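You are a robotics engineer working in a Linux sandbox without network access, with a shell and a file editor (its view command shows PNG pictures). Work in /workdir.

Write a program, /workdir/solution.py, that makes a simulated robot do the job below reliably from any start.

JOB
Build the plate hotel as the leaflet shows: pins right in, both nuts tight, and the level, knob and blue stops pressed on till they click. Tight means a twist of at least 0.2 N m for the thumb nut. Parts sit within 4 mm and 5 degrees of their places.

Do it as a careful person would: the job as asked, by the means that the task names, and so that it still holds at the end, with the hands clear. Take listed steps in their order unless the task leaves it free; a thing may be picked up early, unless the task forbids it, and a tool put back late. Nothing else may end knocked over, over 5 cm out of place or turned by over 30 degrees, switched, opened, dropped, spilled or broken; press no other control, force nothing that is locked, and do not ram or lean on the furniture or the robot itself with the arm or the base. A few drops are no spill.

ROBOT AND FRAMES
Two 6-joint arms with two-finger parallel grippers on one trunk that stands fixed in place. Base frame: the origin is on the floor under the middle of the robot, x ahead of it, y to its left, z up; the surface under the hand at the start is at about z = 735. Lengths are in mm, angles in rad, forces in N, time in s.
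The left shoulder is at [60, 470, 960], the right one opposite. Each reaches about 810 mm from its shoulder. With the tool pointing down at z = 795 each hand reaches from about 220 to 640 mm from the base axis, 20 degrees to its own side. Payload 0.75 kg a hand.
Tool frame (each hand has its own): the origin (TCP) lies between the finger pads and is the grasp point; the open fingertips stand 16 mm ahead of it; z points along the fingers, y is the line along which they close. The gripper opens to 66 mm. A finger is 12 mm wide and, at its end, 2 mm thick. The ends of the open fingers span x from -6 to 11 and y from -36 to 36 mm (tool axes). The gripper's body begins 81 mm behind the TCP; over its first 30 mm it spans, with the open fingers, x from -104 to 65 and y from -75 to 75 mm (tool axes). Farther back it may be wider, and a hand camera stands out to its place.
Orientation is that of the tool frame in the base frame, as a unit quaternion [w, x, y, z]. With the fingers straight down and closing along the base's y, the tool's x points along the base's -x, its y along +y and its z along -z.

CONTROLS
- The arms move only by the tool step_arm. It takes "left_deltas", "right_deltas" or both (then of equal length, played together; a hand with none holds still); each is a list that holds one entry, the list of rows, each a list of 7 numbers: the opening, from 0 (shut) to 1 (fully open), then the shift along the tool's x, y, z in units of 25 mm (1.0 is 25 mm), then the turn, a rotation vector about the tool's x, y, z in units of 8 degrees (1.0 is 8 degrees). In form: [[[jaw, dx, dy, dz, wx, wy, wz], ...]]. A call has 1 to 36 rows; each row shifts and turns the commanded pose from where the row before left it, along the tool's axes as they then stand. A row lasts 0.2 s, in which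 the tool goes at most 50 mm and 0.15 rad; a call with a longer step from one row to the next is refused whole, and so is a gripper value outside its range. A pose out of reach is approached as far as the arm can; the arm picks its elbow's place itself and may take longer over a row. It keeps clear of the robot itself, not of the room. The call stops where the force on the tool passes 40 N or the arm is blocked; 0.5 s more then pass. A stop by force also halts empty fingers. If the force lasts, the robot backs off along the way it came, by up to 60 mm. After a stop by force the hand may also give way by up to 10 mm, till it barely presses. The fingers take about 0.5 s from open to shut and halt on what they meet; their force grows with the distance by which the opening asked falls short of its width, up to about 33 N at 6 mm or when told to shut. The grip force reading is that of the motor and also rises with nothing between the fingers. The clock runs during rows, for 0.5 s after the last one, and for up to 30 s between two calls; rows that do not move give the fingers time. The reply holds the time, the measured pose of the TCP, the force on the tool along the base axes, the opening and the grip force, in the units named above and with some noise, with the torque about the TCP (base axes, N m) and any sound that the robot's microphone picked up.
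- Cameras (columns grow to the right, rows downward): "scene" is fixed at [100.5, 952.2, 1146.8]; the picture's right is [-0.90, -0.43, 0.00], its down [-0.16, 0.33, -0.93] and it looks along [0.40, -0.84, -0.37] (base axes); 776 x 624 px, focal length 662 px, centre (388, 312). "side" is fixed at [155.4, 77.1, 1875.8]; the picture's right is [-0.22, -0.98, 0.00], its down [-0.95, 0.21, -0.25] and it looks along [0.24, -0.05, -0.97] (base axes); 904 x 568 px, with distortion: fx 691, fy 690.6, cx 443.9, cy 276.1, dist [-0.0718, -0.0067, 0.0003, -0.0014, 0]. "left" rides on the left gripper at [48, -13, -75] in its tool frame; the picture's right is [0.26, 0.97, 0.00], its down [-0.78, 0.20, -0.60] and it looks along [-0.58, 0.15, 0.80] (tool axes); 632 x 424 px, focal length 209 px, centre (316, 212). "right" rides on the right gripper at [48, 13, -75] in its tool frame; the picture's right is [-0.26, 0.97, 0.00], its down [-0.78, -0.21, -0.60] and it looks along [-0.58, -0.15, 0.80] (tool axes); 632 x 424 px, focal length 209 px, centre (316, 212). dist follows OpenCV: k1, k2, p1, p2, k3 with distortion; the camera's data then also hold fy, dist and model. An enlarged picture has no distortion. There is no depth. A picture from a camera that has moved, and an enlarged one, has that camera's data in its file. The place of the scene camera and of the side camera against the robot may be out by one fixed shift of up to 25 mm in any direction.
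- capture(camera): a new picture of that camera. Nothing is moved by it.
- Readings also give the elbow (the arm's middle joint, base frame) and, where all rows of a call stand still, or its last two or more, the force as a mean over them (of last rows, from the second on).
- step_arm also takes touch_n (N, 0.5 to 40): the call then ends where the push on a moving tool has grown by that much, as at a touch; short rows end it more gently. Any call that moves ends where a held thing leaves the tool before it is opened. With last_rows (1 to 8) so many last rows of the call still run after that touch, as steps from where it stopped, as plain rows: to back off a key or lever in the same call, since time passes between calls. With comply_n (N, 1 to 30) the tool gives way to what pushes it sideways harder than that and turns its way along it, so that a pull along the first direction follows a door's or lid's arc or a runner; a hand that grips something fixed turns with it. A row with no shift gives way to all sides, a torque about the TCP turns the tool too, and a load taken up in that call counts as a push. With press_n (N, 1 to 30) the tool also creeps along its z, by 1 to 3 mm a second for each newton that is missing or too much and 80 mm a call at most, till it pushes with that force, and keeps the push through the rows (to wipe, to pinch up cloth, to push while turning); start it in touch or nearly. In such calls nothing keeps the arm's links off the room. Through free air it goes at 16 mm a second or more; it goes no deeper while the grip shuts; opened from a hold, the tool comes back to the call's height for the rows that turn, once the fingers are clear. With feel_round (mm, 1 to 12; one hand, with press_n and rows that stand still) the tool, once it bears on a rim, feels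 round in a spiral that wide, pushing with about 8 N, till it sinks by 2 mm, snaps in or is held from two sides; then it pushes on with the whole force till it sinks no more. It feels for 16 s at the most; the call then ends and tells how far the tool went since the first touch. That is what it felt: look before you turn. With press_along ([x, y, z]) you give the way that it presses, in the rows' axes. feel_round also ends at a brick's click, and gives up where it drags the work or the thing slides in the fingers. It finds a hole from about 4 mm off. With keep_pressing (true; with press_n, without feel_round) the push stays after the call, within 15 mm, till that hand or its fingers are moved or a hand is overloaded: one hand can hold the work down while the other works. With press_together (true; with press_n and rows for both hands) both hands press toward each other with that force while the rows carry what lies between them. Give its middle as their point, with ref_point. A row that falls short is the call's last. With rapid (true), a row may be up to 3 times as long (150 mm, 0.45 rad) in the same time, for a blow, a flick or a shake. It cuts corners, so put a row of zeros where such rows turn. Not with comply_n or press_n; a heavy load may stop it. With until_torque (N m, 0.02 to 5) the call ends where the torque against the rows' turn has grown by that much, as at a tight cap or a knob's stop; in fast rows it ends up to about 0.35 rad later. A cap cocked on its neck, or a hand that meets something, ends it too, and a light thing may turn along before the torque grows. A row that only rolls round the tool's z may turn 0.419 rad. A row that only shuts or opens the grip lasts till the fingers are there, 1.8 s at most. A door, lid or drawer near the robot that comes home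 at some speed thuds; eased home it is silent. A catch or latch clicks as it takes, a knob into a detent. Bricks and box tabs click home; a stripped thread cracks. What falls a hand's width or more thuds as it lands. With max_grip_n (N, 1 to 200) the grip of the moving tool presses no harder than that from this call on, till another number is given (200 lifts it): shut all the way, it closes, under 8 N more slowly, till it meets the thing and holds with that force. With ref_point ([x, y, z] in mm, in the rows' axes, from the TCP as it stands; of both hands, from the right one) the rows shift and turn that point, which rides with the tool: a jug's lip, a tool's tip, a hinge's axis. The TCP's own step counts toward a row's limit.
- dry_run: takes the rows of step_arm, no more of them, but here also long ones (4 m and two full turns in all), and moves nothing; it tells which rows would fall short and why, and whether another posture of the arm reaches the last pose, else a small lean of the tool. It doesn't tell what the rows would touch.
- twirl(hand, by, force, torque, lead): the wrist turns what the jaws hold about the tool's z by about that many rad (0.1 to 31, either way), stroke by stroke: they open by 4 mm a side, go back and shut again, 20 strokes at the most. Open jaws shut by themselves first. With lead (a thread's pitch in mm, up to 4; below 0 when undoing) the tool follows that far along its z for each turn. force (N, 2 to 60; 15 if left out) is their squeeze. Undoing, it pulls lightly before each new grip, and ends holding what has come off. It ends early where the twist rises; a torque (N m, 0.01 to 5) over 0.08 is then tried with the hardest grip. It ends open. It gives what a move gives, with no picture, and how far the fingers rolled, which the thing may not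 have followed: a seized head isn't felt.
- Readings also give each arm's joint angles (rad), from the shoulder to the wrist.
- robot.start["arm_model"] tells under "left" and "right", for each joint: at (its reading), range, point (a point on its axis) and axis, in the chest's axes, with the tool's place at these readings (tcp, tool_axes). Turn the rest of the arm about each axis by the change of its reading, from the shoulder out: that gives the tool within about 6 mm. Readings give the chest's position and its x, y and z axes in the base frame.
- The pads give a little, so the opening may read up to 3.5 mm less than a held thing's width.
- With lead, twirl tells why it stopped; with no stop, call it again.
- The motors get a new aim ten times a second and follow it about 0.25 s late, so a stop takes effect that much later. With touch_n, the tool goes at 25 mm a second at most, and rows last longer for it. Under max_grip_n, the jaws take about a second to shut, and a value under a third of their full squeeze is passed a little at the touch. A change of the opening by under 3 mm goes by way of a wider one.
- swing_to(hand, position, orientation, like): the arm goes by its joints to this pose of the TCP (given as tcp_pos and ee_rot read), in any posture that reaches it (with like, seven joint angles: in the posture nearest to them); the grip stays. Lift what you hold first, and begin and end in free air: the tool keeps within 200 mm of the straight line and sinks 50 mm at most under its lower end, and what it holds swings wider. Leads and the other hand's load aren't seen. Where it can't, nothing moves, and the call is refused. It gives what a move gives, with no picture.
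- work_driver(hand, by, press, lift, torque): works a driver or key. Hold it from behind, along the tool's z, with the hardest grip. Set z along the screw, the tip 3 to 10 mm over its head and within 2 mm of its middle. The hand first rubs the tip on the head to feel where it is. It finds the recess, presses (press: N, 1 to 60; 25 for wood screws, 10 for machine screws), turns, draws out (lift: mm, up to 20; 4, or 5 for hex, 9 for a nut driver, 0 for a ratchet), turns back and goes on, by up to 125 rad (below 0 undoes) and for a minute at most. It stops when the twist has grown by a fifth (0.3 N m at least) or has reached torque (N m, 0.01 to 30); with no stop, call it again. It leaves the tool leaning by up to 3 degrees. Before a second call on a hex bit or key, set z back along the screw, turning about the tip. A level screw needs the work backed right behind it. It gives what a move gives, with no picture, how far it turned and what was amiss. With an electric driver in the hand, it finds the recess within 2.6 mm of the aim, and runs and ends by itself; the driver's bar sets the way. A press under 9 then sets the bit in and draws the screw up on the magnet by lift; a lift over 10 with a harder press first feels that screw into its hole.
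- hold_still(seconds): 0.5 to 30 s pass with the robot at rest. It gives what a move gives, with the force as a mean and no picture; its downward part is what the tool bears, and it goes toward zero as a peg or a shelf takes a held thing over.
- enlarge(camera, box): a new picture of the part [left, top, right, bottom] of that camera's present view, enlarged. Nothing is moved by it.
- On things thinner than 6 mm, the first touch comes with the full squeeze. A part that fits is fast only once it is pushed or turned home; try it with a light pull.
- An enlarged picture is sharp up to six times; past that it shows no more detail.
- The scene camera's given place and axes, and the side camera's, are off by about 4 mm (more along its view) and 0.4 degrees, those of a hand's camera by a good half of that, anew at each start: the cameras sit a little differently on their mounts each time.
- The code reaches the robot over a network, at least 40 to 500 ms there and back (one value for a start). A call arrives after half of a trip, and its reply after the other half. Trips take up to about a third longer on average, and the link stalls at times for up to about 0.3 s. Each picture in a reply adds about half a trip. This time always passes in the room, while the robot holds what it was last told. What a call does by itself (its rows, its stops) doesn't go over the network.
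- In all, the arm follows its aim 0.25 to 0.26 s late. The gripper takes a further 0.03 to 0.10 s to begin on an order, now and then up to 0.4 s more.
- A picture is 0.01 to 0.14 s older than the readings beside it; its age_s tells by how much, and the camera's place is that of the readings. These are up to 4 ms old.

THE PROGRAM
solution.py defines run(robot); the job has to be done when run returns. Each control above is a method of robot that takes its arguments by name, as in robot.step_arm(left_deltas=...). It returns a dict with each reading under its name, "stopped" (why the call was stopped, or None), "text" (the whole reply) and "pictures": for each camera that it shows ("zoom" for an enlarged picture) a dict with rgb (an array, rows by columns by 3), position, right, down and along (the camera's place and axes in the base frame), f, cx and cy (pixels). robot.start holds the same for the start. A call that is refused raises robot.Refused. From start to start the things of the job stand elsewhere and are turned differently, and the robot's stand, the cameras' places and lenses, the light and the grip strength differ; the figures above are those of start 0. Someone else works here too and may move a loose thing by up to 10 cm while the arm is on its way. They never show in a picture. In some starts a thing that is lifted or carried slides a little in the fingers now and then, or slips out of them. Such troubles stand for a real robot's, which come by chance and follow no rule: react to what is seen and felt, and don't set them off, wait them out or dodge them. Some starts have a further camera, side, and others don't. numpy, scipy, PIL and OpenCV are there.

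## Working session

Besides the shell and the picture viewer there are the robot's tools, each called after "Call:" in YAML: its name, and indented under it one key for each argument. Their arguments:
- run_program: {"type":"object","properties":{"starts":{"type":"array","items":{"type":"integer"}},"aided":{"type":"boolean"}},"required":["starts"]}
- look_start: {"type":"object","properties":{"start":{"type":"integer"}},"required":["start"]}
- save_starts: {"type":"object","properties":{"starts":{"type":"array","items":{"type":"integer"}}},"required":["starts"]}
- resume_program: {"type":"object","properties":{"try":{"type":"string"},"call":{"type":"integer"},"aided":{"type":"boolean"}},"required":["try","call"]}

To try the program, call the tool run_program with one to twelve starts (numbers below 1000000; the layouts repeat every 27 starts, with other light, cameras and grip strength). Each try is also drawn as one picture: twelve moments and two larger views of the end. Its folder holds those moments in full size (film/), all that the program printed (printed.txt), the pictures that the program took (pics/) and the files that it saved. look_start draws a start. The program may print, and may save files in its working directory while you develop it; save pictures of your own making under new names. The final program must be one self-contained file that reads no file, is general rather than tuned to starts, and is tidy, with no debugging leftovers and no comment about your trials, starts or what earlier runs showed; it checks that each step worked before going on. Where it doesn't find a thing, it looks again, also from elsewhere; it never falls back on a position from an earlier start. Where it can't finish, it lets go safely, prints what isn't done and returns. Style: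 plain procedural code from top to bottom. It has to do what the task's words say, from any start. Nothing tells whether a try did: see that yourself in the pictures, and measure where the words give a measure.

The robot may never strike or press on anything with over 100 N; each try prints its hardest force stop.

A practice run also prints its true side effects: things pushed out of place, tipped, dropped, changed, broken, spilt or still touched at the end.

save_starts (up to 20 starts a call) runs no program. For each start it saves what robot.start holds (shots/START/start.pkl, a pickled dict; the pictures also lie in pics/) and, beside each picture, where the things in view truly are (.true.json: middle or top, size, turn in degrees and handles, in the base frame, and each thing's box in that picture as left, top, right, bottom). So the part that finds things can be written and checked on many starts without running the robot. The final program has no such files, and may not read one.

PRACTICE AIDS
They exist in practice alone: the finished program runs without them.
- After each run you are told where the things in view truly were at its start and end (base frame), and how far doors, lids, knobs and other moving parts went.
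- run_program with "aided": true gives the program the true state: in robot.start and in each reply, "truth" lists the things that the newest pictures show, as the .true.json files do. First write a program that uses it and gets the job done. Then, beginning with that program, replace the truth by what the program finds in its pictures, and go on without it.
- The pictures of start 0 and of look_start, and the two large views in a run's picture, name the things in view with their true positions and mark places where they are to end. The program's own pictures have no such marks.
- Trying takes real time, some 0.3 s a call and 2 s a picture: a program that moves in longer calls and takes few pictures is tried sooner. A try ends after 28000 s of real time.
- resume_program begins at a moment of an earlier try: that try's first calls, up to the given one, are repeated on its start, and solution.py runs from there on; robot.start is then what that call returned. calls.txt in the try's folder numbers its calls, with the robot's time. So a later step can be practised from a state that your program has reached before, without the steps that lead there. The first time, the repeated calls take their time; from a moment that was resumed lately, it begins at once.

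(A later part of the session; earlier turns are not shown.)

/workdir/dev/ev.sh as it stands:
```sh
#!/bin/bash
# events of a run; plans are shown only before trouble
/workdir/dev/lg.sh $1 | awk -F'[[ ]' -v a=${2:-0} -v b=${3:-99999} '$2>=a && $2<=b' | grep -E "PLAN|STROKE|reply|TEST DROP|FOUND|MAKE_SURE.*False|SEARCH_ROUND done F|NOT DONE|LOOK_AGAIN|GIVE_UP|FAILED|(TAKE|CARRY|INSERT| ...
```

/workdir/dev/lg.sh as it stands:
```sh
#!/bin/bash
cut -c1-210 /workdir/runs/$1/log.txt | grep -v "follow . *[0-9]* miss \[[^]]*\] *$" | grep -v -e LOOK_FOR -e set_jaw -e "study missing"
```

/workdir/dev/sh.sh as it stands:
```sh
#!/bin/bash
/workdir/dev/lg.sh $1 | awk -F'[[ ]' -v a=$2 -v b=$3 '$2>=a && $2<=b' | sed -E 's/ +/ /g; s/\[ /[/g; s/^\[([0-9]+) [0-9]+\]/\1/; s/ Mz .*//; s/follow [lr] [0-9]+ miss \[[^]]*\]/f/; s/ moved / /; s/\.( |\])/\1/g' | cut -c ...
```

```bash
cd /workdir; bash dev/ev.sh 047_start133 | cut -c1-170 | head -40; bash dev/sh.sh 047_start133 60 100 | cut -c1-200 | head -70; ls runs/047_start133/pics | tail -50 | tr '\n' ' '
```

```text
  ok 32:upri
63 PLAN upright@[475 304] left -> [529 34 749] t 0.5
     74 reply ['stopped in row 25 (left hand): the held thing left the tool']
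     74 travel FAILED
     74 CARRY False
     85 SEARCH_ROUND done False
     85 GIVE_UP None
     149 FOUND upright [790 728 740] up [0 -0.2 1 ] yaw -11
  ok 149:None
149 PLAN None
     150 CHECKPOINT 150 end
  ok
63 see upright True [0.4 0.5 -0.2] 0.2 n 307 0.90/259/1 0.90/259/1 0.90/260/0
63 PLAN upright@[475 304] left -> [529 34 749] | pick lean 22 az -84 cam low c 0.2+0.0 | put lean 68 az 0 cam top c 0.2+0.0 | total 0.5 0.1s
67 see upright True [-0.1 -1.1 0.2] 0.1 n 356 0.91/294/1 0.92/295/0 0.92/295/0
70 GRASP True
73 see upright True [0.1 -0.2 0.7] 0.2 n 304 0.85/244/2 0.84/242/1 0.84/244/0
73 TAKE True
74 reply ['stopped in row 25 (left hand): the held thing left the tool']
74 follow l STOPPED 24 miss [-1.1 -0.8 5.2] off [1.6 -2.1 72.8] rot [-0.4 -0.4 -0.2] w 0.0 F [-2 2 -1]
74 travel FAILED
74 CARRY False
76 SEARCH_ROUND upright [523 33 926]
79 not found upright
82 not found upright
85 not found upright
85 SEARCH_ROUND done False
85 GIVE_UP None
89 not found upright
92 not found upright
95 not found upright
98 not found upright
136_zoom.json 136_zoom.png 138_zoom.json 138_zoom.png 139_zoom.json 139_zoom.png 141_zoom.json 141_zoom.png 142_zoom.json 142_zoom.png 145_zoom.json 145_zoom.png 146_zoom.json 146_zoom.png 148_zoom.json 148_zoom.png 149_zoom.json 149_zoom.png 153_zoom.json 153_zoom.png 154_zoom.json 154_zoom.png 156_zoom.json 156_zoom.png 157_zoom.json 157_zoom.png 159_zoom.json 159_zoom.png 160_zoom.json 160_zoom.png 163_zoom.json 163_zoom.png 164_zoom.json 164_zoom.png 166_zoom.json 166_zoom.png 167_zoom.json 167_zoom.png 169_zoom.json 169_zoom.png 170_zoom.json 170_zoom.png 174_zoom.json 174_zoom.png 175_zoom.json 175_zoom.png 177_zoom.json 177_zoom.png 178_zoom.json 178_zoom.png 
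```

View /workdir/runs/047_start133/film.png

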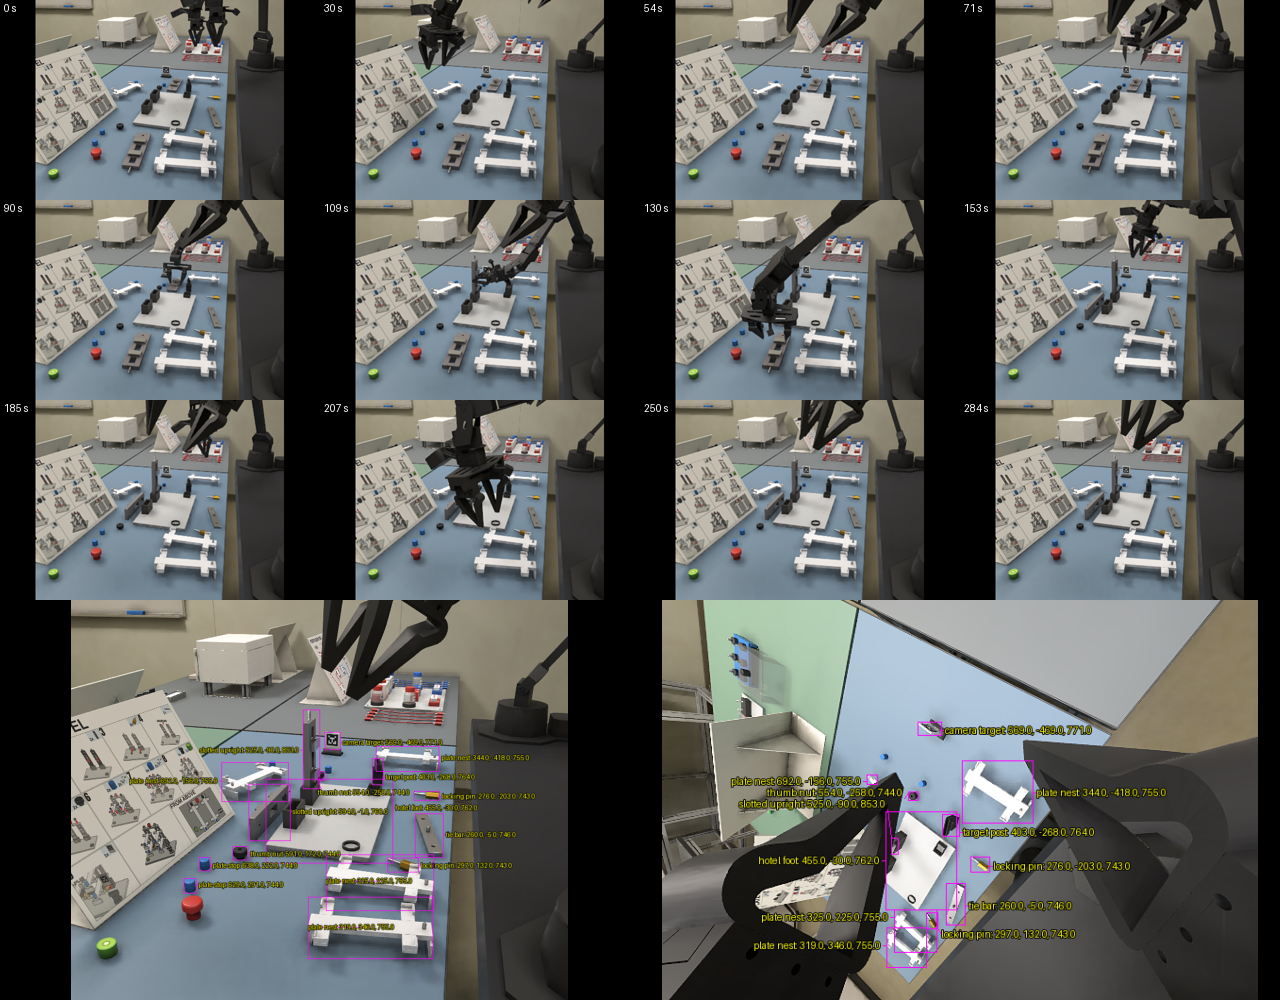

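```bash
cd /workdir; cat src/j_grip.py src/m_site.py
```

```text
# ---------------------------------------------------------------- choosing a grip
# A seat says where a kind of part belongs in a parent. The part enters along the seat's way,
# by its depth, and waits for that at the stage. Once it is let go, it comes to rest at its home.

BACK_OFF, SPARE, LOW_LEAN = 65, 14, radians(70)


def make_seat(kind, parent, at, depth, force, way=-EZ, aside=None):
    stage = -way * (depth + 28) if aside is None else aside - way * (depth + 8)
    return Record(kind=kind, parent=parent, local=shift(at), home=shift(at), depth=depth, force=force, way=way, stage=stage)


def seat_pose(seat):
    return seat.local if seat.parent is None else place(seat.parent) @ seat.local


@functools.cache
def grips_of(kind, sort="fine"):
    """The tool's poses on the part, each with the width that it grips."""
    found, rest, is_round = [], KINDS[kind].rest, len(KINDS[kind].turns) == 24
    for point, across, width in KINDS[kind].grips.get(sort, ()):
        for angle, flip in itertools.product(np.arange(48 if not is_round else 1 if across[2] else 25) * pi / 24, BOTH):
            along, closing = turn(across * angle) @ (EX if across[2] else -EZ), flip * across
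            R = np.c_[np.cross(closing, along), closing, along]
            grip = pose(R, point - R @ PAD)
            grip = grip if sort == "spare" else shift(rest[2, :3] * lift_for(rest @ grip, width, 0)) @ grip
            if (sort == "spare" or lean_of(rest @ grip) < LOW_LEAN) and gap(
                    finger_bodies(grip, width + 5) + [(HAND, grip)], gather([(KINDS[kind].shape, np.eye(4))]), 1) > 0:
                found.append((grip, width))
    return found


def lift_for(tool, width, ground):
    """By how much the tool has to be raised for its open fingertips to clear the ground."""
    lowest = tool[2] @ (3.05, 0, 15.7, 1) - np.abs(tool[2, :2]) @ (4.75, (width + SPARE) / 2 + 2)
    return max(0, ground + 2.5 - lowest)


def lean_of(T):
    return np.arccos(np.clip(-T[2, 2], -1, 1))


def reach_through(arm, poses):
    """The joint angles for these tool poses and their awkwardness, if they join up."""
    path = []
    for T in poses:
        path.append(joints_for(arm, T))
        if path[-1] is None or np.abs(path[-1] - path[0]).max() > 1.1:
            return None
    return Record(poses=poses, path=path, cost=max(awkwardness(q) for q in path))


def pick_options(plan, part):
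    """Ways to take the part by the plan's grip: tool poses for gripping, coming and lifting.

    The grip is raised as far as the ground asks for; for a thin part the fingertips then go down to it.
    A small fallen part may be gripped askew, since it turns between the fingers, and is drawn out backward.
    """
    found, T, ground = [], place(part), ground_under([centre_of(part)])[0]
    skews = (0, -0.4, 0.4) if part.fallen and len(KINDS[part.kind].turns) > 2 and not is_upright(part) else (0,)
    for symmetry, skew in itertools.product(KINDS[part.kind].turns, skews):
        square = T @ symmetry @ plan.grip
        lift = lift_for(square, plan.width, ground)
        if lean_of(square) < LOW_LEAN and lift < 9:
            pads = shift(apply(square, PAD))
            tool = pads @ pose(rot_z(skew), lift * EZ) @ inv(pads) @ square
            back = tool @ shift(0, 0, -BACK_OFF)
            option = reach_through(plan.arm, [tool, back, back if part.fallen else shift(0, 0, 45) @ tool])
            if option:
                dip = shift(0, 0, -np.clip(lift - 4.5, 0, 2.5))
                option.symmetry, option.grip = symmetry, inv(T) @ dip @ tool
                option.squared = inv(T) @ dip @ shift(0, 0, lift) @ square
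                option.cost += 0.6 * lean_of(tool) ** 2 + 0.25 * lift + 2 * abs(skew)
                found.append(option)
    return sorted(found, key=lambda option: option.cost)


def seat_options(arm, seat, grip):
    """Ways to seat a part by this grip: tool poses for seated, leaving and waiting at the stage."""
    found, goal = [], seat_pose(seat)
    least, most = (-LOW_LEAN, LOW_LEAN) if seat.parent is None else KINDS[seat.kind].tilts
    for symmetry in KINDS[seat.kind].turns:
        tool = goal @ symmetry @ grip
        if least <= np.copysign(lean_of(tool), tool[2, 0]) <= most:
            option = reach_through(arm, [tool, tool @ shift(0, 0, -50), shift(goal[:3, :3] @ seat.stage) @ tool])
            if option:
                option.symmetry = symmetry
                found.append(option)
    return sorted(found, key=lambda option: option.cost)


def letdowns_at(T):
    """How often the tool has failed at about this pose."""
    misses = [twist_of(inv(other) @ T) for other in room.letdowns]
    return sum(norm(miss[:3]) < 15 and norm(miss[3:]) < 0.4 for miss in misses)


def crowding(plan, option, obstacles):
    """A cost for passing close to things, infinite if the hand would touch one, and for poses that have failed."""
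    q, cost = option.path, 0
    for angles in q[0], (q[0] + q[1]) / 2, q[1], q[2]:
        bodies = arm_bodies(plan.arm, angles, min(plan.opening, OPEN))
        tips, hand = gap(bodies[:2], obstacles, 9), gap(bodies[2:4], obstacles, min(20, height_of(bodies[2:4])))
        if tips < 2 or hand < 7 or height_of(bodies[:2]) < 2:
            return np.inf
        cost = max(cost, (9 - tips) / 5 + (20 - hand) / 12)
    return cost + 0.8 * letdowns_at(option.poses[0])


def seen_near(arm, shape, T, point, blockers):
    """How many of the shape's edge samples near a point show; all as seen from the camera."""
    edges = edges_in_view([arm.lens], [(shape, np.eye(4))], T, blockers, 1)
    return (norm(apply(T, edges[:, :3]) - point, axis=1) < 35).sum()


def blindness(arm, seat, option, grip, width):
    """A cost for not seeing the seat and the part's leading end from the stage."""
    if seat.parent is None:
        return 0
    back, shape, goal = inv(option.poses[2] @ arm.camera.local), KINDS[seat.kind].shape, seat_pose(seat)
    fingers = [(s, back @ T, 0.8) for s, T in finger_bodies(option.poses[2], width)]
    others = [(t.shape, back @ place(t), 0.3) for t in room.things if t.built and t is not seat.parent]
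    part, tip = back @ option.poses[2] @ inv(grip), leading_end(seat.kind)
    counts = [seen_near(arm, shape, part, apply(part, tip), fingers),
              seen_near(arm, seat.parent.shape, back @ place(seat.parent),
                        apply(back @ goal, tip - seat.depth * seat.way), fingers + others + [(shape, part, 0.3)])]
    return sum(1.5 * np.exp(-count / 25) for count in counts)


def leading_end(kind):
    return np.array({"nest": (0, 83, 0), "pin": (0, 29, 0)}.get(kind, (0, 0, 0)), float)


def best_of(options, penalty):
    """The cheapest of options that are sorted by cost, once a penalty is added."""
    best = None
    for option in options:
        if best is not None and option.cost >= best.total - 0.15:
            break
        option.total = option.cost + penalty(option)
        if option.total < (np.inf if best is None else best.total):
            best = option
    return best


def all_but(parts):
    return gather([body_of(t) for t in room.things if t not in parts])


def bare_plans(kind, sort="fine", spare=SPARE):
    return [Record(arm=arm, grip=grip, width=width, opening=width + spare, total=float(sort != "fine"))
            for arm in room.arms for grip, width in grips_of(kind, sort)]


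def is_upright(part):
    return not KINDS[part.kind].falls or place(part)[2, 2] > 0.7


def all_picks(part, obstacles, bound=np.inf, spare=SPARE):
    """Yields the ways to take the part by any grip."""
    plans = [plan for sort in ("fine", "rough", "spare")[:2 + part.fallen] for plan in bare_plans(part.kind, sort, spare)]
    return filter(None, (with_pick(plan, part, obstacles, bound) for plan in plans))


def best_picks(part, obstacles):
    """The ways to take the part, the cheapest first; with the fingers barely open if there is no other."""
    return by_cost(all_picks(part, obstacles)) or by_cost(all_picks(part, obstacles, spare=6))


def with_pick(plan, part, obstacles, bound=np.inf):
    """The plan with the best way to take the part added, if the two cost less than bound."""
    options = [o for o in pick_options(plan, part) if plan.total + o.cost < bound]
    pick = best_of(options, lambda option: crowding(plan, option, obstacles))
    if pick and plan.total + pick.total < bound:
        return Record(**{**vars(plan), "part": part, "pick": pick, "total": plan.total + pick.total})
    return None


def with_put(plan, seat, obstacles, bound=np.inf):
    """The plan with the best way into the seat added, if the two cost less than bound."""
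    options = [o for o in seat_options(plan.arm, seat, plan.grip) if plan.total + o.cost < bound]
    put = best_of(options, lambda option: crowding(plan, option, obstacles))
    total = plan.total + put.total if put else np.inf
    if put and seat.parent is not None:
        far_side = plan.arm.side * (seat_pose(seat) - place(things_of("foot")[0]))[1, 3] > 35
        total += blindness(plan.arm, seat, put, plan.grip, plan.width) + 3.5 * far_side
    return Record(**{**vars(plan), "seat": seat, "put": put, "total": total}) if total < bound else None


def by_cost(plans):
    return sorted(filter(None, plans), key=lambda plan: plan.total)


def complete(halves, add, what, obstacles, bound=np.inf):
    """The cheapest plan under bound that add makes of one of the half plans, or None."""
    best = None
    for half in halves:
        if half.total < bound - 0.15:
            best = add(half, what, obstacles, bound) or best
            bound = best.total if best else bound
    return best


def ways_to_lay(part):
    """Pairs of a pose in which to let go of the part on the table and the one that it then comes to rest in.

    One that has tipped over is turned up in stages, since the hand cannot lean far near the table.
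    """
    kind = KINDS[part.kind]
    if is_upright(part):
        return [(kind.rest, kind.rest)]
    if part.kind == "target":
        return [(kind.falls[0], kind.falls[0])]
    axis, slant = (EX, 40) if part.kind == "bar" else (-EY, 15)
    on_side = part.kind == "bar" or place(part)[2, 2] < -0.5
    stages = [(0, kind.rest), (slant, kind.rest)] + [(105, kind.falls[0])] * int(on_side)
    return [(laid_down(part.shape, turn(axis * radians(tilt))), rest) for tilt, rest in stages]


def free_spots(part):
    """Yields seats on the table with room around them, in a mixed order that starts near the part."""
    obstacles = all_but([part])
    lo, hi = np.maximum(room.bench[0], (205, -620)), np.minimum(room.bench[1], (800, 620))
    draws = room.chance.uniform((*lo, -pi, 0.2, 0), (*hi, pi, 1, 200), (4000, 5))
    draws = draws[np.argsort(norm(draws[:, :2] - centre_of(part)[:2], axis=1) * draws[:, 3] + draws[:, 4])]
    for (x, y, yaw, _, _), (laid, rest) in zip(draws, itertools.cycle(ways_to_lay(part))):
        spot = make_seat(part.kind, None, (0, 0, 0), 0, 0, -laid[2, :3])
        spot.local, spot.home = [pose(rot_z(yaw), (x, y, TABLE)) @ T for T in (laid, rest)]
        outline = apply(spot.local, skin_of(part.shape))[:, :2]
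        if (outline > lo).all() and (outline < hi).all() and gap([(part.shape, spot.local)], obstacles, 15) >= 15:
            yield spot


def lying_at(part, spot):
    return Record(**{**vars(part), "local": spot.home, "fallen": False})


def plan_by_table(part, puts, bound):
    """The first of two moves by way of the table that end with one of puts and cost less than bound."""
    obstacles, best = all_but([part]), None
    picks = best_picks(part, obstacles)
    for count, spot in enumerate(free_spots(part) if picks else ()):
        if count > (40 if best else 120 if bound < np.inf else 700):
            break
        second = complete(puts, with_pick, lying_at(part, spot), obstacles, bound - picks[0].total)
        first = second and complete(picks, with_put, spot, obstacles, bound - second.total)
        if first:
            best, bound = first, first.total + second.total
            best.both = bound
    return best


def plan_next(parts, seats):
    """The best way to bring one of the parts into one of the seats, or first to a better spot; or None."""
    kind, obstacles = parts[0].kind, all_but(parts)
    plans = bare_plans(kind) + bare_plans(kind, "spare") * (kind == "target" and not is_upright(parts[0]))
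    puts = by_cost(with_put(plan, seat, obstacles) for plan in plans for seat in seats)
    best = next(iter(by_cost(complete(puts, with_pick, part, all_but([part])) for part in parts)), None)
    if puts and not (kind == "target" and is_upright(parts[0])) and not (best and best.total < 4):
        bound = best.total - 1 if best else np.inf
        for part in sorted(parts, key=lambda part: puts[0].arm.side * centre_of(part)[1]):
            first = plan_by_table(part, puts, bound)
            best, bound = (first, first.both - 0.5) if first else (best, bound)
    return best
# ---------------------------------------------------------------- making room
# The hands can build the hotel only with its front toward them, and cannot reach behind its tower.

SITE, NEAR_SITE = [pose(rot_z(-pi / 2), (x, -30, TABLE)) for x in (440, 398)]
LAG = 0.11
PLATE = make_shape([box(-165, 165, -100, 100, 0, 55, 8)])
TOWER = make_shape([box(-90, 90, 55, 95, 0, 240, 8)])
SHELVES = make_shape([box(-110, 110, -105, 55, 0, 165, 8)])


def stands_well(foot, site):
    miss = twist_of(inv(site) @ place(foot))
    return abs(miss[0]) < 75 and -60 < miss[1] < 35 and abs(miss[5]) < 0.12


def way_of(foot, site):
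    """The poses by which the foot is drawn near, then to the middle, and then turned.

    The turn ends LAG beyond the site, since the soft arms trail by that much.
    """
    T, way = place(foot), []
    beyond = site @ pose(rot_z(np.copysign(LAG, yaw_of(inv(T) @ site))))
    stops = [T, pose(T[:3, :3], (site[0, 3], *T[1:3, 3])), pose(T[:3, :3], (*site[:2, 3], T[2, 3])), site, beyond]
    for A, B in zip(stops, stops[1:]) if not stands_well(foot, site) else ():
        move = twist_of(inv(A) @ B)
        count = int(max(norm(move[:3]) / 15, norm(move[3:]) / 0.1))
        way += [blend(A, B, (k + 1) / count) for k in range(count)]
    return way


def loose_parts():
    """The parts that may be moved about on the table, the largest first."""
    return sorted((t for t in room.things if t.kind in KIT and t.kind not in ("foot", "leaflet", "target")
                   and t.parent is None), key=lambda t: -np.prod(t.shape.hi - t.shape.lo))


def can_be_taken(part, site):
    """Whether a hand that reaches the part's seat will get at the part when its turn comes."""
    hands = {"post": ["right"], "level": ["left"]}.get(part.kind, ["left", "right"])
    built = {"upright": [], **dict.fromkeys(("pin", "bar", "nut", "knob"), [TOWER])}.get(part.kind, [TOWER, SHELVES])
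    obstacles = gather([(shape, site) for shape in [KINDS["foot"].shape] + built]
                       + [body_of(t) for t in room.things if t.kind in ("stand", "leaflet", "target")])
    return any(plan.arm.name in hands for plan in all_picks(part, obstacles, 2.7))


def put_aside(part, lies_badly):
    """Takes the part to a free spot where it does not lie badly. False if there is no way to."""
    obstacles = all_but([part])
    picks = best_picks(part, obstacles)
    spots = (spot for spot in free_spots(part) if picks and not lies_badly(lying_at(part, spot)))
    plans = filter(None, (complete(picks, with_put, spot, obstacles) for spot in itertools.islice(spots, 150)))
    plans = by_cost(itertools.islice(plans, 3))
    if plans:
        move_part(plans[0])
    return bool(plans)


def clear_around(parts, site):
    """Moves one neighbour away from these parts."""
    near = gather([body_of(part) for part in parts])

    def distance(other):
        return gap([body_of(other)], near, 90)
    return any(put_aside(other, lambda t: distance(t) < 90 or not can_be_taken(t, site))
               for other in sorted(loose_parts(), key=distance) if other not in parts and distance(other) < 90)


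def hauls_for(arm, foot, way):
    """The grips on the foot by which the arm can follow the start of the way."""
    found = []
    for grip, width in grips_of("foot"):
        path = []
        for T in [place(foot) @ grip @ shift(0, 0, -BACK_OFF)] + [T @ grip for T in [place(foot)] + way[:12]]:
            q = joints_for(arm, T)
            if q is None or awkwardness(q) > 0.9 or (path and np.abs(q - path[-1]).max() > 0.6):
                break
            path.append(q)
        if len(path) > 2 and lean_of(grip) < radians(55):
            found.append(Record(arm=arm, grip=grip, width=width, opening=width + SPARE, path=path,
                                point=apply(grip, PAD), letdowns=letdowns_at(place(foot) @ grip)))
    return found


def plan_haul(foot, way, obstacles):
    """A grip for each hand, far apart, with which both follow the way for long; or none."""
    def merit(pair):
        lever = min(norm(pair[0].point - pair[1].point), 220)
        shallow = sum(hand.point[2] < 22 for hand in pair)
        return min(len(hand.path) - 2 for hand in pair) * lever ** 2 * (lever > 100) / (
            1 + 3 * shallow + sum(0.3 * lean_of(hand.grip) ** 2 + 2 * hand.letdowns for hand in pair))

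    def is_clear(pair):
        for angles in zip(*[hand.path for hand in pair]):
            left, right = [arm_bodies(hand.arm, q, hand.opening) for hand, q in zip(pair, angles)]
            if gap(left, gather(right), 25) < 25 or gap(left[:4] + right[:4], obstacles, 8) < 8:
                return False
        return True
    pairs = sorted(itertools.product(*[hauls_for(arm, foot, way) for arm in room.arms]), key=merit, reverse=True)
    return next((pair for pair in pairs if merit(pair) > 0 and is_clear(pair)), ())


def haul(foot, hands):
    """Grips the foot with both hands and slides it over the table."""
    park(hands[1].arm)
    holding = list(itertools.takewhile(lambda hand: reach_for(hand, foot, hand.grip, hand.path[0]), hands))
    if len(holding) == 2:
        count = min(len(hand.path) for hand in hands)
        paths = [np.linspace(a, b, 3)[1:] for hand in hands
                 for a, b in zip([hand.arm.q] + hand.path[2:count], hand.path[2:count])]
        play([(hand.arm, aims_for(hand.arm, path)) for hand, path in zip(hands, np.reshape(paths, (2, -1, 6)))])
        for hand in hands:
            relax(hand.arm)
        now, own = [apply(place(hand.arm.tool), PAD) for hand in hands], [hand.point for hand in hands]
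        R = rot_z(np.arctan2(*(now[1] - now[0])[1::-1]) - np.arctan2(*(own[1] - own[0])[1::-1]))
        set_on_table(foot, pose(R, (*(np.mean(now, 0) - R @ np.mean(own, 0))[:2], TABLE)), 5)
    room.letdowns += [place(foot) @ hand.grip for hand in hands[:len(holding) + 1] if not holds(hand.arm, hand.width)]
    for hand in holding:
        let_go(hand.arm, hand.opening)
    if not look_at(hands[0].arm, foot):
        look_again(hands[0].arm, foot)


def make_room(foot, site):
    """Brings the foot to where it can be worked on, and first every part out of its way and into reach.

    If a part is hemmed in behind the foot, the foot is drawn nearer.
    """
    def lies_badly(part, margin=22):
        return gap([body_of(part)], swept, margin) < margin or not can_be_taken(part, site if way else place(foot))
    for _ in range(60):
        if not look_for(["foot"]):
            return False
        way = way_of(foot, site)
        hands = plan_haul(foot, way, all_but([foot]))
        wanted = hands or plan_haul(foot, way, all_but([foot] + loose_parts()))
        swept = gather([(PLATE, T) for T in way] + [body for hand in wanted for q in hand.path
                                                    for body in arm_bodies(hand.arm, q, hand.opening)[:4]])
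        strays = [part for part in loose_parts() if lies_badly(part, 8)]
        if any(put_aside(part, lies_badly) for part in strays):
            continue
        hemmed_in = [part for part in strays if not best_picks(part, all_but([part]))]
        if hands:
            haul(foot, hands)
        elif not (hemmed_in and clear_around(hemmed_in, place(foot))):
            if hemmed_in and site is SITE:
                make_room(foot, NEAR_SITE)
            break
    foot.site = place(foot)
    return stands_well(foot, SITE)
```

```bash
cd /workdir; cat src/g_plan.py src/h_look.py
```

```text
# ---------------------------------------------------------------- keeping clear
# A body is a pair of a shape and its pose in the room.

LIFTS = [(0, 0), (0.12, 0), (0.25, 0), (0.2, 0.4), (0.4, 0.2), (0.55, 0.5)]
GATES = [(-80, 0, 10), (-80, 70, 10), (-80, 150, 10), (-80, 150, -50), (0, 140, 10), (-140, 60, -40),
         (-140, 150, -100), (-70, 220, -110)]


def skin_of(shape):
    """Points along the shape's edges, thinned out for distance checks."""
    if not hasattr(shape, "skin"):
        points = np.vstack(shape.corners + [shape.all_samples[:, :3]])
        cell = np.clip(norm(shape.hi - shape.lo) / 40, 3, 12)
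        shape.skin = points[np.unique(points // cell, axis=0, return_index=True)[1]]
    return shape.skin


def gather(bodies):
    """Prepares bodies for many distance checks."""
    poses = np.array([T for _, T in bodies]).reshape(-1, 4, 4)
    return Record(bodies=bodies, back=inv(poses), lo=np.array([s.lo for s, _ in bodies]).reshape(-1, 3),
                  hi=np.array([s.hi for s, _ in bodies]).reshape(-1, 3))


def reach_into(shape, points, limit):
    points = points[((points > shape.lo - limit) & (points < shape.hi + limit)).all(1)]
    return min(limit, depth_outside(shape, points).min()) if len(points) else limit


def gap(bodies, obstacles, limit):
    """The least distance of the bodies from the gathered obstacles, if that is under limit."""
    for shape, T in bodies:
        M = obstacles.back @ T
        middle = M[:, :3, :3] @ middle_of(shape) + M[:, :3, 3]
        half = np.abs(M[:, :3, :3]) @ (shape.hi - shape.lo) / 2 + limit
        for i in np.flatnonzero(((middle + half > obstacles.lo) & (middle - half < obstacles.hi)).all(1)):
            other = obstacles.bodies[i][0]
            limit = reach_into(other, apply(M[i], skin_of(shape)), limit)
            limit = reach_into(shape, apply(inv(M[i]), skin_of(other)), limit)
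            if limit <= 0:
                return limit
    return limit


def height_of(bodies):
    return min((skin_of(shape) @ T[2, :3]).min() + T[2, 3] for shape, T in bodies) - TABLE


def finger_bodies(T, width):
    return [(FINGERS[s], T @ shift(0, s * width / 2, 0)) for s in BOTH]


def arm_bodies(arm, q, width):
    """The fingers, the hand and the two limbs."""
    base = place(arm.parent)
    upper, fore, tool = link_poses(arm, q + arm.offsets)
    T = base @ tool @ arm.tool.local
    return finger_bodies(T, width) + [(HAND, T), (LIMB, base @ fore), (LIMB, base @ upper)]


def other_arm(arm):
    return room.arms[arm is room.arms[0]]


def load_of(arm):
    return [t for t in room.things if rides_on(t, arm.tool)]


def surroundings(arm, without=()):
    """The bodies that this arm has to keep clear of."""
    other = other_arm(arm)
    return ([body_of(t) for t in room.things
             if not any(rides_on(t, node) for node in (arm.tool, *without))]
            + arm_bodies(other, other.q, other.width))


def moving_bodies(arm, q, width):
    T = true_pose(arm, q) @ inv(place(arm.tool))
    return arm_bodies(arm, q, width)[:4] + [(t.shape, T @ place(t)) for t in load_of(arm)]


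def clearance(arm, q, width, obstacles, limit):
    bodies = moving_bodies(arm, q, width)
    return gap(bodies, obstacles, min(limit, height_of(bodies)))


def way_is_clear(arm, stops, obstacles, margin):
    """Whether the way through these joint angles keeps the margin, which narrows toward its ends.

    It must not lead the wrist over the shoulder, where the arm would swing round.
    """
    if min(UPPER_ARM * sin(q[1] + BEND) + FOREARM * sin(q[1] + q[2]) for q in stops[1:-1]) < 80:
        return False
    width = max(arm.jaw, arm.width)
    path = [q for a, b in zip(stops, stops[1:]) for q in steps_between(arm, a, b, 14, 0.09)]
    spare = [clearance(arm, q, width, obstacles, margin) for q in (stops[0], stops[-1])]
    for k in sorted(range(len(path)), key=lambda k: k * 0.618034 % 1):
        needed = min(margin, spare[0] - 1 + 1.5 * k, spare[1] - 1 + 1.5 * (len(path) - 1 - k))
        if clearance(arm, path[k], width, obstacles, margin) < needed:
            return False
    return True


def raised(q, amounts):
    """q with the shoulder raised and the elbow folded by these angles."""
    return np.clip(q + [0, -amounts[0] - amounts[1] / 2, amounts[1], 0, 0, 0], LOWEST, HIGHEST)


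def drop_risk(arm, a, b):
    """How bad it would be if the load fell between these joint angles.

    It is worse from high up, at the table's front edge, and onto the foot or behind it.
    """
    points = np.array([true_pose(arm, q)[:3, 3] for q in steps_between(arm, a, b, 40, 0.135)])
    x, y, z = apply(inv(place(things_of("foot")[0])), points).T
    return (0.5 + z / 120 + 2 * ramp(points[:, 0], 260, 190)
            + ramp(np.abs(x), 210, 130) * (2 * ramp(y, -170, -100) + 3 * ramp(y, 0, 70))).sum()


def ways_with_load(arm, goal):
    """Pairs of joint angles to pass through; first those that keep the load low and come to the goal from the front."""
    firsts = [np.r_[raised(arm.q, lift)[:3], q[3:]] for lift in LIFTS[:4] for q in (arm.q, goal)]
    lasts = [joints_for(arm, shift(x, -arm.side * y, z) @ true_pose(arm, goal)) for x, y, z in GATES]
    lasts = [q for q in lasts if q is not None and np.abs(q - goal).max() < 1] + [raised(goal, lift) for lift in LIFTS]
    before, after = [drop_risk(arm, arm.q, q) for q in firsts], [drop_risk(arm, q, goal) for q in lasts]
    ways = [(a + drop_risk(arm, first, last) + b, first, last)
            for (a, first), (b, last) in itertools.product(zip(before, firsts), zip(after, lasts))]
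    return [way[1:] for way in sorted(ways, key=lambda way: way[0])]


def find_way(arm, goal):
    """Joint angles to pass through on the way to goal, or None."""
    obstacles, chance = gather(surroundings(arm)), np.random.RandomState(0)
    lifts = sorted(itertools.product(LIFTS, LIFTS), key=np.sum) + list(chance.uniform((-0.1, -0.4), (0.7, 1), (60, 2, 2)))
    ways = ways_with_load(arm, goal) if load_of(arm) and things_of("foot") else []
    ways += [(raised(arm.q, first), raised(goal, last)) for first, last in lifts]
    for margin, way in itertools.product((24, 12), ways):
        if way_is_clear(arm, [arm.q, *way, goal], obstacles, margin):
            return [arm.q, *way, goal]
    return None


def eased(arm, stops):
    """A path through the stops that starts and ends slowly."""
    fine = np.array([stops[0]] + [q for a, b in zip(stops, stops[1:]) for q in steps_between(arm, a, b, 6, 0.02)])
    moves = np.array([twist_of(inv(tool_pose(arm, a)) @ tool_pose(arm, b)) for a, b in zip(fine, fine[1:])])
    cost = np.r_[0, np.cumsum(np.maximum(norm(moves[:, :3], axis=1) / 40, norm(moves[:, 3:], axis=1) / 0.135) + 1e-9)]
    count = int(cost[-1] + 2.5)
    pace = np.minimum(np.minimum(np.arange(count) + 1, count - np.arange(count) - 0.4), 2.5)
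    return list(np.array([np.interp(np.cumsum(pace) / pace.sum() * cost[-1], cost, j) for j in fine.T]).T)


def travel(arm, goal):
    stops = find_way(arm, goal)
    return stops is not None and follow(arm, eased(arm, stops))


def line_to(arm, T, step=8, start=None):
    """Joint angles that take the tool straight to T, or None."""
    start = place(arm.tool) if start is None else start
    move = twist_of(inv(start) @ T)
    count = int(max(norm(move[:3]) / step, norm(move[3:]) / 0.1)) + 1
    path = [joints_for(arm, blend(start, T, (k + 1) / count)) for k in range(count)]
    if any(q is None for q in path) or np.abs(np.diff([path[0]] + path, axis=0)).max() > 0.8:
        return None
    return path


def glide(arm, T, step=8):
    path = line_to(arm, T, step)
    return path is not None and follow(arm, path)


def park(arm):
    goal = np.array([-0.25, -0.6, 1.9, 0, 1.3, 0])
    if np.abs(arm.q - goal)[:3].max() > 0.1:
        travel(arm, np.r_[goal[:5], arm.q[5]])


def awkwardness(q):
    """A cost for postures near the arm's limits or a straight wrist."""
    near = np.minimum(q - LOWEST, HIGHEST - q)
    return np.square(np.maximum(1 - near / [0.3, 0.2, 0.35, 0.3, 0.35, 0.3], 0)).sum() + 0.1 * abs(q[3])
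# ---------------------------------------------------------------- looking

def shoot(arm, part=None):
    """A picture from the hand's camera, or an enlarged part of it."""
    if part is None:
        raw = listen(room.robot.capture(camera=arm.name))["pictures"][arm.name]
    else:
        raw = listen(room.robot.enlarge(camera=arm.name, box=[int(v) for v in part]))["pictures"]["zoom"]
    picture = make_picture(raw)
    miss = twist_of(inv(tool_pose(arm, arm.q)) @ picture.pose @ inv(arm.mount))
    J = jacobian(arm, arm.q) * np.array([1, 1, 1, 600, 600, 600])[:, None]
    set_joints(arm, arm.q + J.T @ np.linalg.solve(J @ J.T + 100 * np.eye(6), miss * [1, 1, 1, 600, 600, 600]))
    return picture


def frame_round(arm, points, margin):
    """The part of the camera's view that holds these points and a margin in mm."""
    X = apply(inv(place(arm.camera)), points)
    X = X[in_picture(arm.lens, X, -60)]
    if not len(X):
        return None
    uv, slack = project(arm.lens, X), margin * arm.lens.f / X[:, 2:]
    lo, hi = np.maximum((uv - slack).min(0), 0), np.minimum((uv + slack).max(0), arm.lens.size)
    half = arm.lens.size * np.clip(((hi - lo) / arm.lens.size).max(), 0.2, 1) / 2
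    middle = np.clip((lo + hi) / 2, half, arm.lens.size - half)
    return None if half[0] > 0.42 * arm.lens.size[0] else [*(middle - half), *(middle + half)]


def blockers_for(arm, thing, camera):
    """What may hide the thing from the arm's camera, as seen from there."""
    other, back = other_arm(arm), inv(camera)
    tool = camera @ inv(arm.camera.local)
    carried = tool @ inv(place(arm.tool))
    found = [(shape, back @ T, 0.8) for shape, T in finger_bodies(tool, arm.width)]
    found += [(shape, back @ T, 8) for shape, T in arm_bodies(other, other.q, other.width)]
    return found + [(t.shape, back @ (carried if rides_on(t, arm.tool) else np.eye(4)) @ place(t), 0.3)
                    for t in room.things if t is not thing and t.kind != "unseen"]


def fit_from_coarse(pictures, shape, start, Z, S, blockers, slack):
    """Fits in ever sharper pictures, as wide at first as the prior (Z, S) asks for, up to slack mm."""
    fit, bodies = Record(pose=start, cov=S, match=0.0, weakest=0.0, count=0, score=0.0, proof=0.0), [(shape, np.eye(4))]
    sharpest = max(p.f for p in pictures)
    for usable in [p for p in pictures if p.f < 0.4 * sharpest], pictures:
        edges = edges_in_view(usable, bodies, fit.pose, (), 12)
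        if len(edges):
            picture = max(usable, key=lambda p: p.f)
            J = edge_geometry(picture, edges, fit.pose)[2]
            doubt = 1.5 * np.sqrt(np.percentile(((J @ fit.cov) * J).sum(1), 80))
            first = np.clip(min(doubt, slack * np.median(norm(J[:, :3], axis=1))), 2.5, 14)
            fit = fit_pose(usable, bodies, fit.pose, S, blockers, np.geomspace(first, 1, 4 if first < 5 else 6), Z)
    return fit


def fit_noise(shape, Z, f):
    """What one fit can be off by, however many edges agree: most along the line of sight."""
    size, middle = norm(shape.hi - shape.lo), middle_of(shape)
    sight = Z[:3, :3].T @ apply(Z, middle)
    blur = 0.08 + 0.25 * norm(sight) / f
    noise = np.diag([blur ** 2] * 3 + [(2 * blur / size) ** 2] * 3)
    noise[:3, :3] += np.outer(sight, sight) * (1.5 * blur / size) ** 2
    return adjoint(shift(middle)) @ noise @ adjoint(shift(middle)).T


def fit_thing(arm, pictures, thing, slack=10, thorough=False, swings=(0,)):
    """Fits the thing to the pictures, near where it is believed to be, with the camera swung by these angles."""
    shape, blockers = thing.shape, blockers_for(arm, thing, place(arm.camera))
    Z, H = relative(thing, arm.camera)
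    S = H @ room.cov @ H.T + fit_noise(shape, Z, max(p.f for p in pictures))
    fit = max((fit_from_coarse(pictures, shape, pose(turn((a, b, 0))) @ Z, Z, S, blockers, slack)
               for a, b in itertools.product(swings, swings)), key=lambda fit: fit.score)
    for _ in range(2 * thorough):
        start = slide_to_fit(pictures[0], shape, fit.pose, blockers, S) if fit.match < 0.92 else fit.pose
        if np.abs(apply(start, [shape.lo, shape.hi]) - apply(fit.pose, [shape.lo, shape.hi])).max() < 1:
            break
        fit = max(fit, fit_from_coarse(pictures, shape, start, Z, S, blockers, 1.2), key=lambda fit: fit.score)
    fit.H, fit.S, fit.change = H, S, twist_of(inv(Z) @ fit.pose)
    fit.surprise = fit.change @ inv(S) @ fit.change
    return fit


def observe(arm, pictures, thing):
    """Takes in where the thing is, if that is about where it is believed to be.

    While the camera's direction is little known, a large thing is sought some degrees to all sides.
    """
    H = relative(thing, arm.camera)[1][3:]
    wide = np.trace(H @ room.cov @ H.T) > 0.025 ** 2 and norm(thing.shape.hi) > 150
    fit = fit_thing(arm, pictures, thing, swings=np.linspace(-0.12, 0.12, 5) if wide else (0,))
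    if fit.count >= 12 and fit.match >= 0.65 and fit.surprise <= 40:
        correct(fit.H, fit.S, fit.change, fit.cov)


def calibrate_camera(arm, picture):
    """Finds how the camera sits on the hand, from the fingers in its picture."""
    Z, H = relative(arm.tool, arm.camera)
    S = H @ room.cov @ H.T + np.diag(np.square([0.15, 0.15, 0.2, 0.001, 0.001, 0.001]))
    fingers, widths = finger_bodies(np.eye(4), arm.width), (10, 8, 6, 4, 3, 2, 1.4, 1.4)
    fit = max((fit_pose([picture], fingers, shift(step) @ Z, S, (), widths, Z)
               for step in itertools.product((-3, 3), repeat=3)), key=lambda fit: fit.score)
    if fit.match > 0.5:
        correct(H, S, twist_of(inv(Z) @ fit.pose), fit.cov)
    arm.lens = Record(f=picture.f, centre=picture.centre, size=picture.size)


def views_of(arm, point, distance, leans, across):
    """Joint angles that put the point into the clear half of the picture, the handiest first."""
    hold = inv(arm.camera.local @ pose(rot_x(0.45)) @ shift(0, 0, distance))
    found = []
    for lean, heading, roll in itertools.product(radians(leans), range(12), range(12)):
        ray = pose(rot_z(heading * pi / 6) @ rot_y(pi - lean) @ rot_z(roll * pi / 6), point)
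        q = joints_for(arm, ray @ hold) if lean > 0 or heading == 0 else None
        if q is not None:
            askew = 0 if across is None else 1 - ray[:3, 0] @ across
            found.append((awkwardness(q) + 2 * lean + 0.15 * np.abs(q - arm.q).sum() + 6 * askew, q))
    return [q for _, q in sorted(found, key=lambda item: item[0])]


def shows_from(arm, q, thing):
    """Whether little hides the thing from the camera at these joint angles."""
    camera = true_pose(arm, q) @ arm.camera.local
    points = apply(inv(camera) @ place(thing), (skin_of(thing.shape) + middle_of(thing.shape)) / 2)
    return unhidden(points, blockers_for(arm, thing, camera)).mean() > 0.85


def go_and_view(arm, point, distance, leans=(0, 15, 30, 45), across=None, thing=None):
    """Brings the camera to where it sees the point, and the thing if one is given.

    The picture's right is along across, if that is given. Empty fingers open, to hide less.
    """
    obstacles, arm.jaw = gather(surroundings(arm)), arm.jaw if load_of(arm) else OPEN
    for q in views_of(arm, point, distance, leans, across):
        if (clearance(arm, q, max(arm.jaw, arm.width), obstacles, 30) >= 30
                and (thing is None or shows_from(arm, q, thing)) and travel(arm, q)):
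            return True
    return False


def look_over(arm, points, margin):
    """The camera's whole view and, if the points fill little of it, an enlargement of them."""
    part = frame_round(arm, points, margin)
    return [shoot(arm)] + ([] if part is None else [shoot(arm, part)])


def shoot_clear_half(arm):
    width, height = arm.lens.size
    return [shoot(arm, (left * width, 0, (left + 0.55) * width, 0.55 * height)) for left in (0, 0.45)]
```

```bash
cd /workdir; cat dev/slips.py; python dev/slips.py '0[34]*' | cut -c1-200 | tail -80; cat dev/x_drop3.py
```

```text
import glob,re,sys
for f in sorted(sum((glob.glob(f'/workdir/runs/{p}/log.txt') for p in sys.argv[1:]),[])):
    L=open(f).read().split('\n');plan=None;haul=False
    for i,l in enumerate(L):
        if ' PLAN ' in l: plan=l;haul=False;i0=i;test=False
        if 'HAUL from' in l: haul=True
        if 'TEST DROP' in l: test=True
        if 'left the tool' in l and not haul and plan and not test:
            kind=re.search(r'(\w+)@',plan).group(1)
            st=next((x for x in L[i:i+3] if 'STOPPED' in x or 'shove' in x or 'press' in x),'')
            off=re.search(r'off (\[.*?\])',st)
            nxt=[x for x in L[i:i+120] if 'FOUND '+kind in x or 'SEARCH_ROUND' in x or 'RELEASE' in x][:4]
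            sr=next((re.search(r'\[\s*[-\d. ]+\]$',x).group(0) for x in nxt if re.search(r'SEARCH_ROUND \w+ \[',x)),'')
            fo=[re.sub(r'.*FOUND \w+','',x) for x in nxt if 'FOUND' in x]
            phase='take' if not any('TAKE True' in x for x in L[i0:i]) else 'carry' if not any('CARRY True' in x for x in L[i0:i]) else 'fit'
            print(f.split('/')[-2][1:].replace('_start','/'),l.split()[0][1:],kind,phase,re.sub(r'[ .]+',' ',sr),re.sub(r' +',' ',fo[-1]) if fo else '-')
30/16 903 nest carry  -
30/24 765 nest fit  -
31/22 109 upright take  -
31/28 954 post take  -
31/48 263 bar carry  -
33/12 59 nest take  -
35/34 713 nest take [ 336 -277 800 ]  [ 337. -278. 756.] up [0. 0. 1.] yaw -83
35/35 41 upright take [482 296 791 ]  [482. 296. 745.] up [ 0. -0. 1.] yaw 3
35/35 1134 nest carry [391 360 784 ]  [379. 381. 756.] up [-0. 0. 1.] yaw -168
40/101 441 bar carry [ 553 -327 822 ]  [ 532. -354. 741.] up [ 0.1 -0. 1. ] yaw -44
40/81 60 upright take [ 478 -227 790 ]  [ 476. -229. 747.] up [-0. -0. 1.] yaw -179
40/81 105 bar take [256 61 790 ]  [257. 65. 745.] up [-0. -0. 1.] yaw 67
41/101 978 bar carry [ 504 -257 961 ]  [ 572. -233. 746.] up [ 0. -0. 1.] yaw -1
43/2 101 upright carry [ 390 -378 868 ]  [ 458. -376. 746.] up [ 0. -0. 1.] yaw -166
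44/107 584 nest take [ 311 -418 801 ]  [ 311. -419. 755.] up [ 0. -0. 1.] yaw 151
44/107 709 nest take [302 435 799 ]  [301. 435. 756.] up [-0. -0. 1.] yaw 159
44/107 1014 post take [ 652 -226 806 ]  [ 643. -253. 755.] up [1. 0. 0.3] yaw 73
46/120 908 nest carry [409 -97 912 ]  [ 351. -231. 757.] up [-0.1 -0. 1. ] yaw -83
46/122 239 bar take [282 -98 793 ]  [ 272. -108. 745.] up [-0. 0. 1.] yaw 103
46/122 798 nest take [453 432 801 ]  [453. 427. 755.] up [-0. 0. 1.] yaw -104
47/133 74 upright carry [523 33 926 ]  [790. 728. 740.] up [ 0. -0.2 1. ] yaw -11

OVERLAYS=False;P_DROP=0.2
_mp1=move_part
def move_part(plan):
    _drop.clear()
    if _rs.rand()<P_DROP and not plan.part.fallen: _drop['armed']=1
    _mp1(plan);_drop.clear()
def build():
    if not (things_of("foot") and make_room(things_of("foot")[0],SITE)): return print('no room')
    for name,seats in steps():
        if not fill(seats):
            print('NOT DONE',name,room.robot.n);LOG('NOT DONE',name)
            if name in('uprights','tie bar','lower nests','post'): return
            room.missing[:]=[]
```

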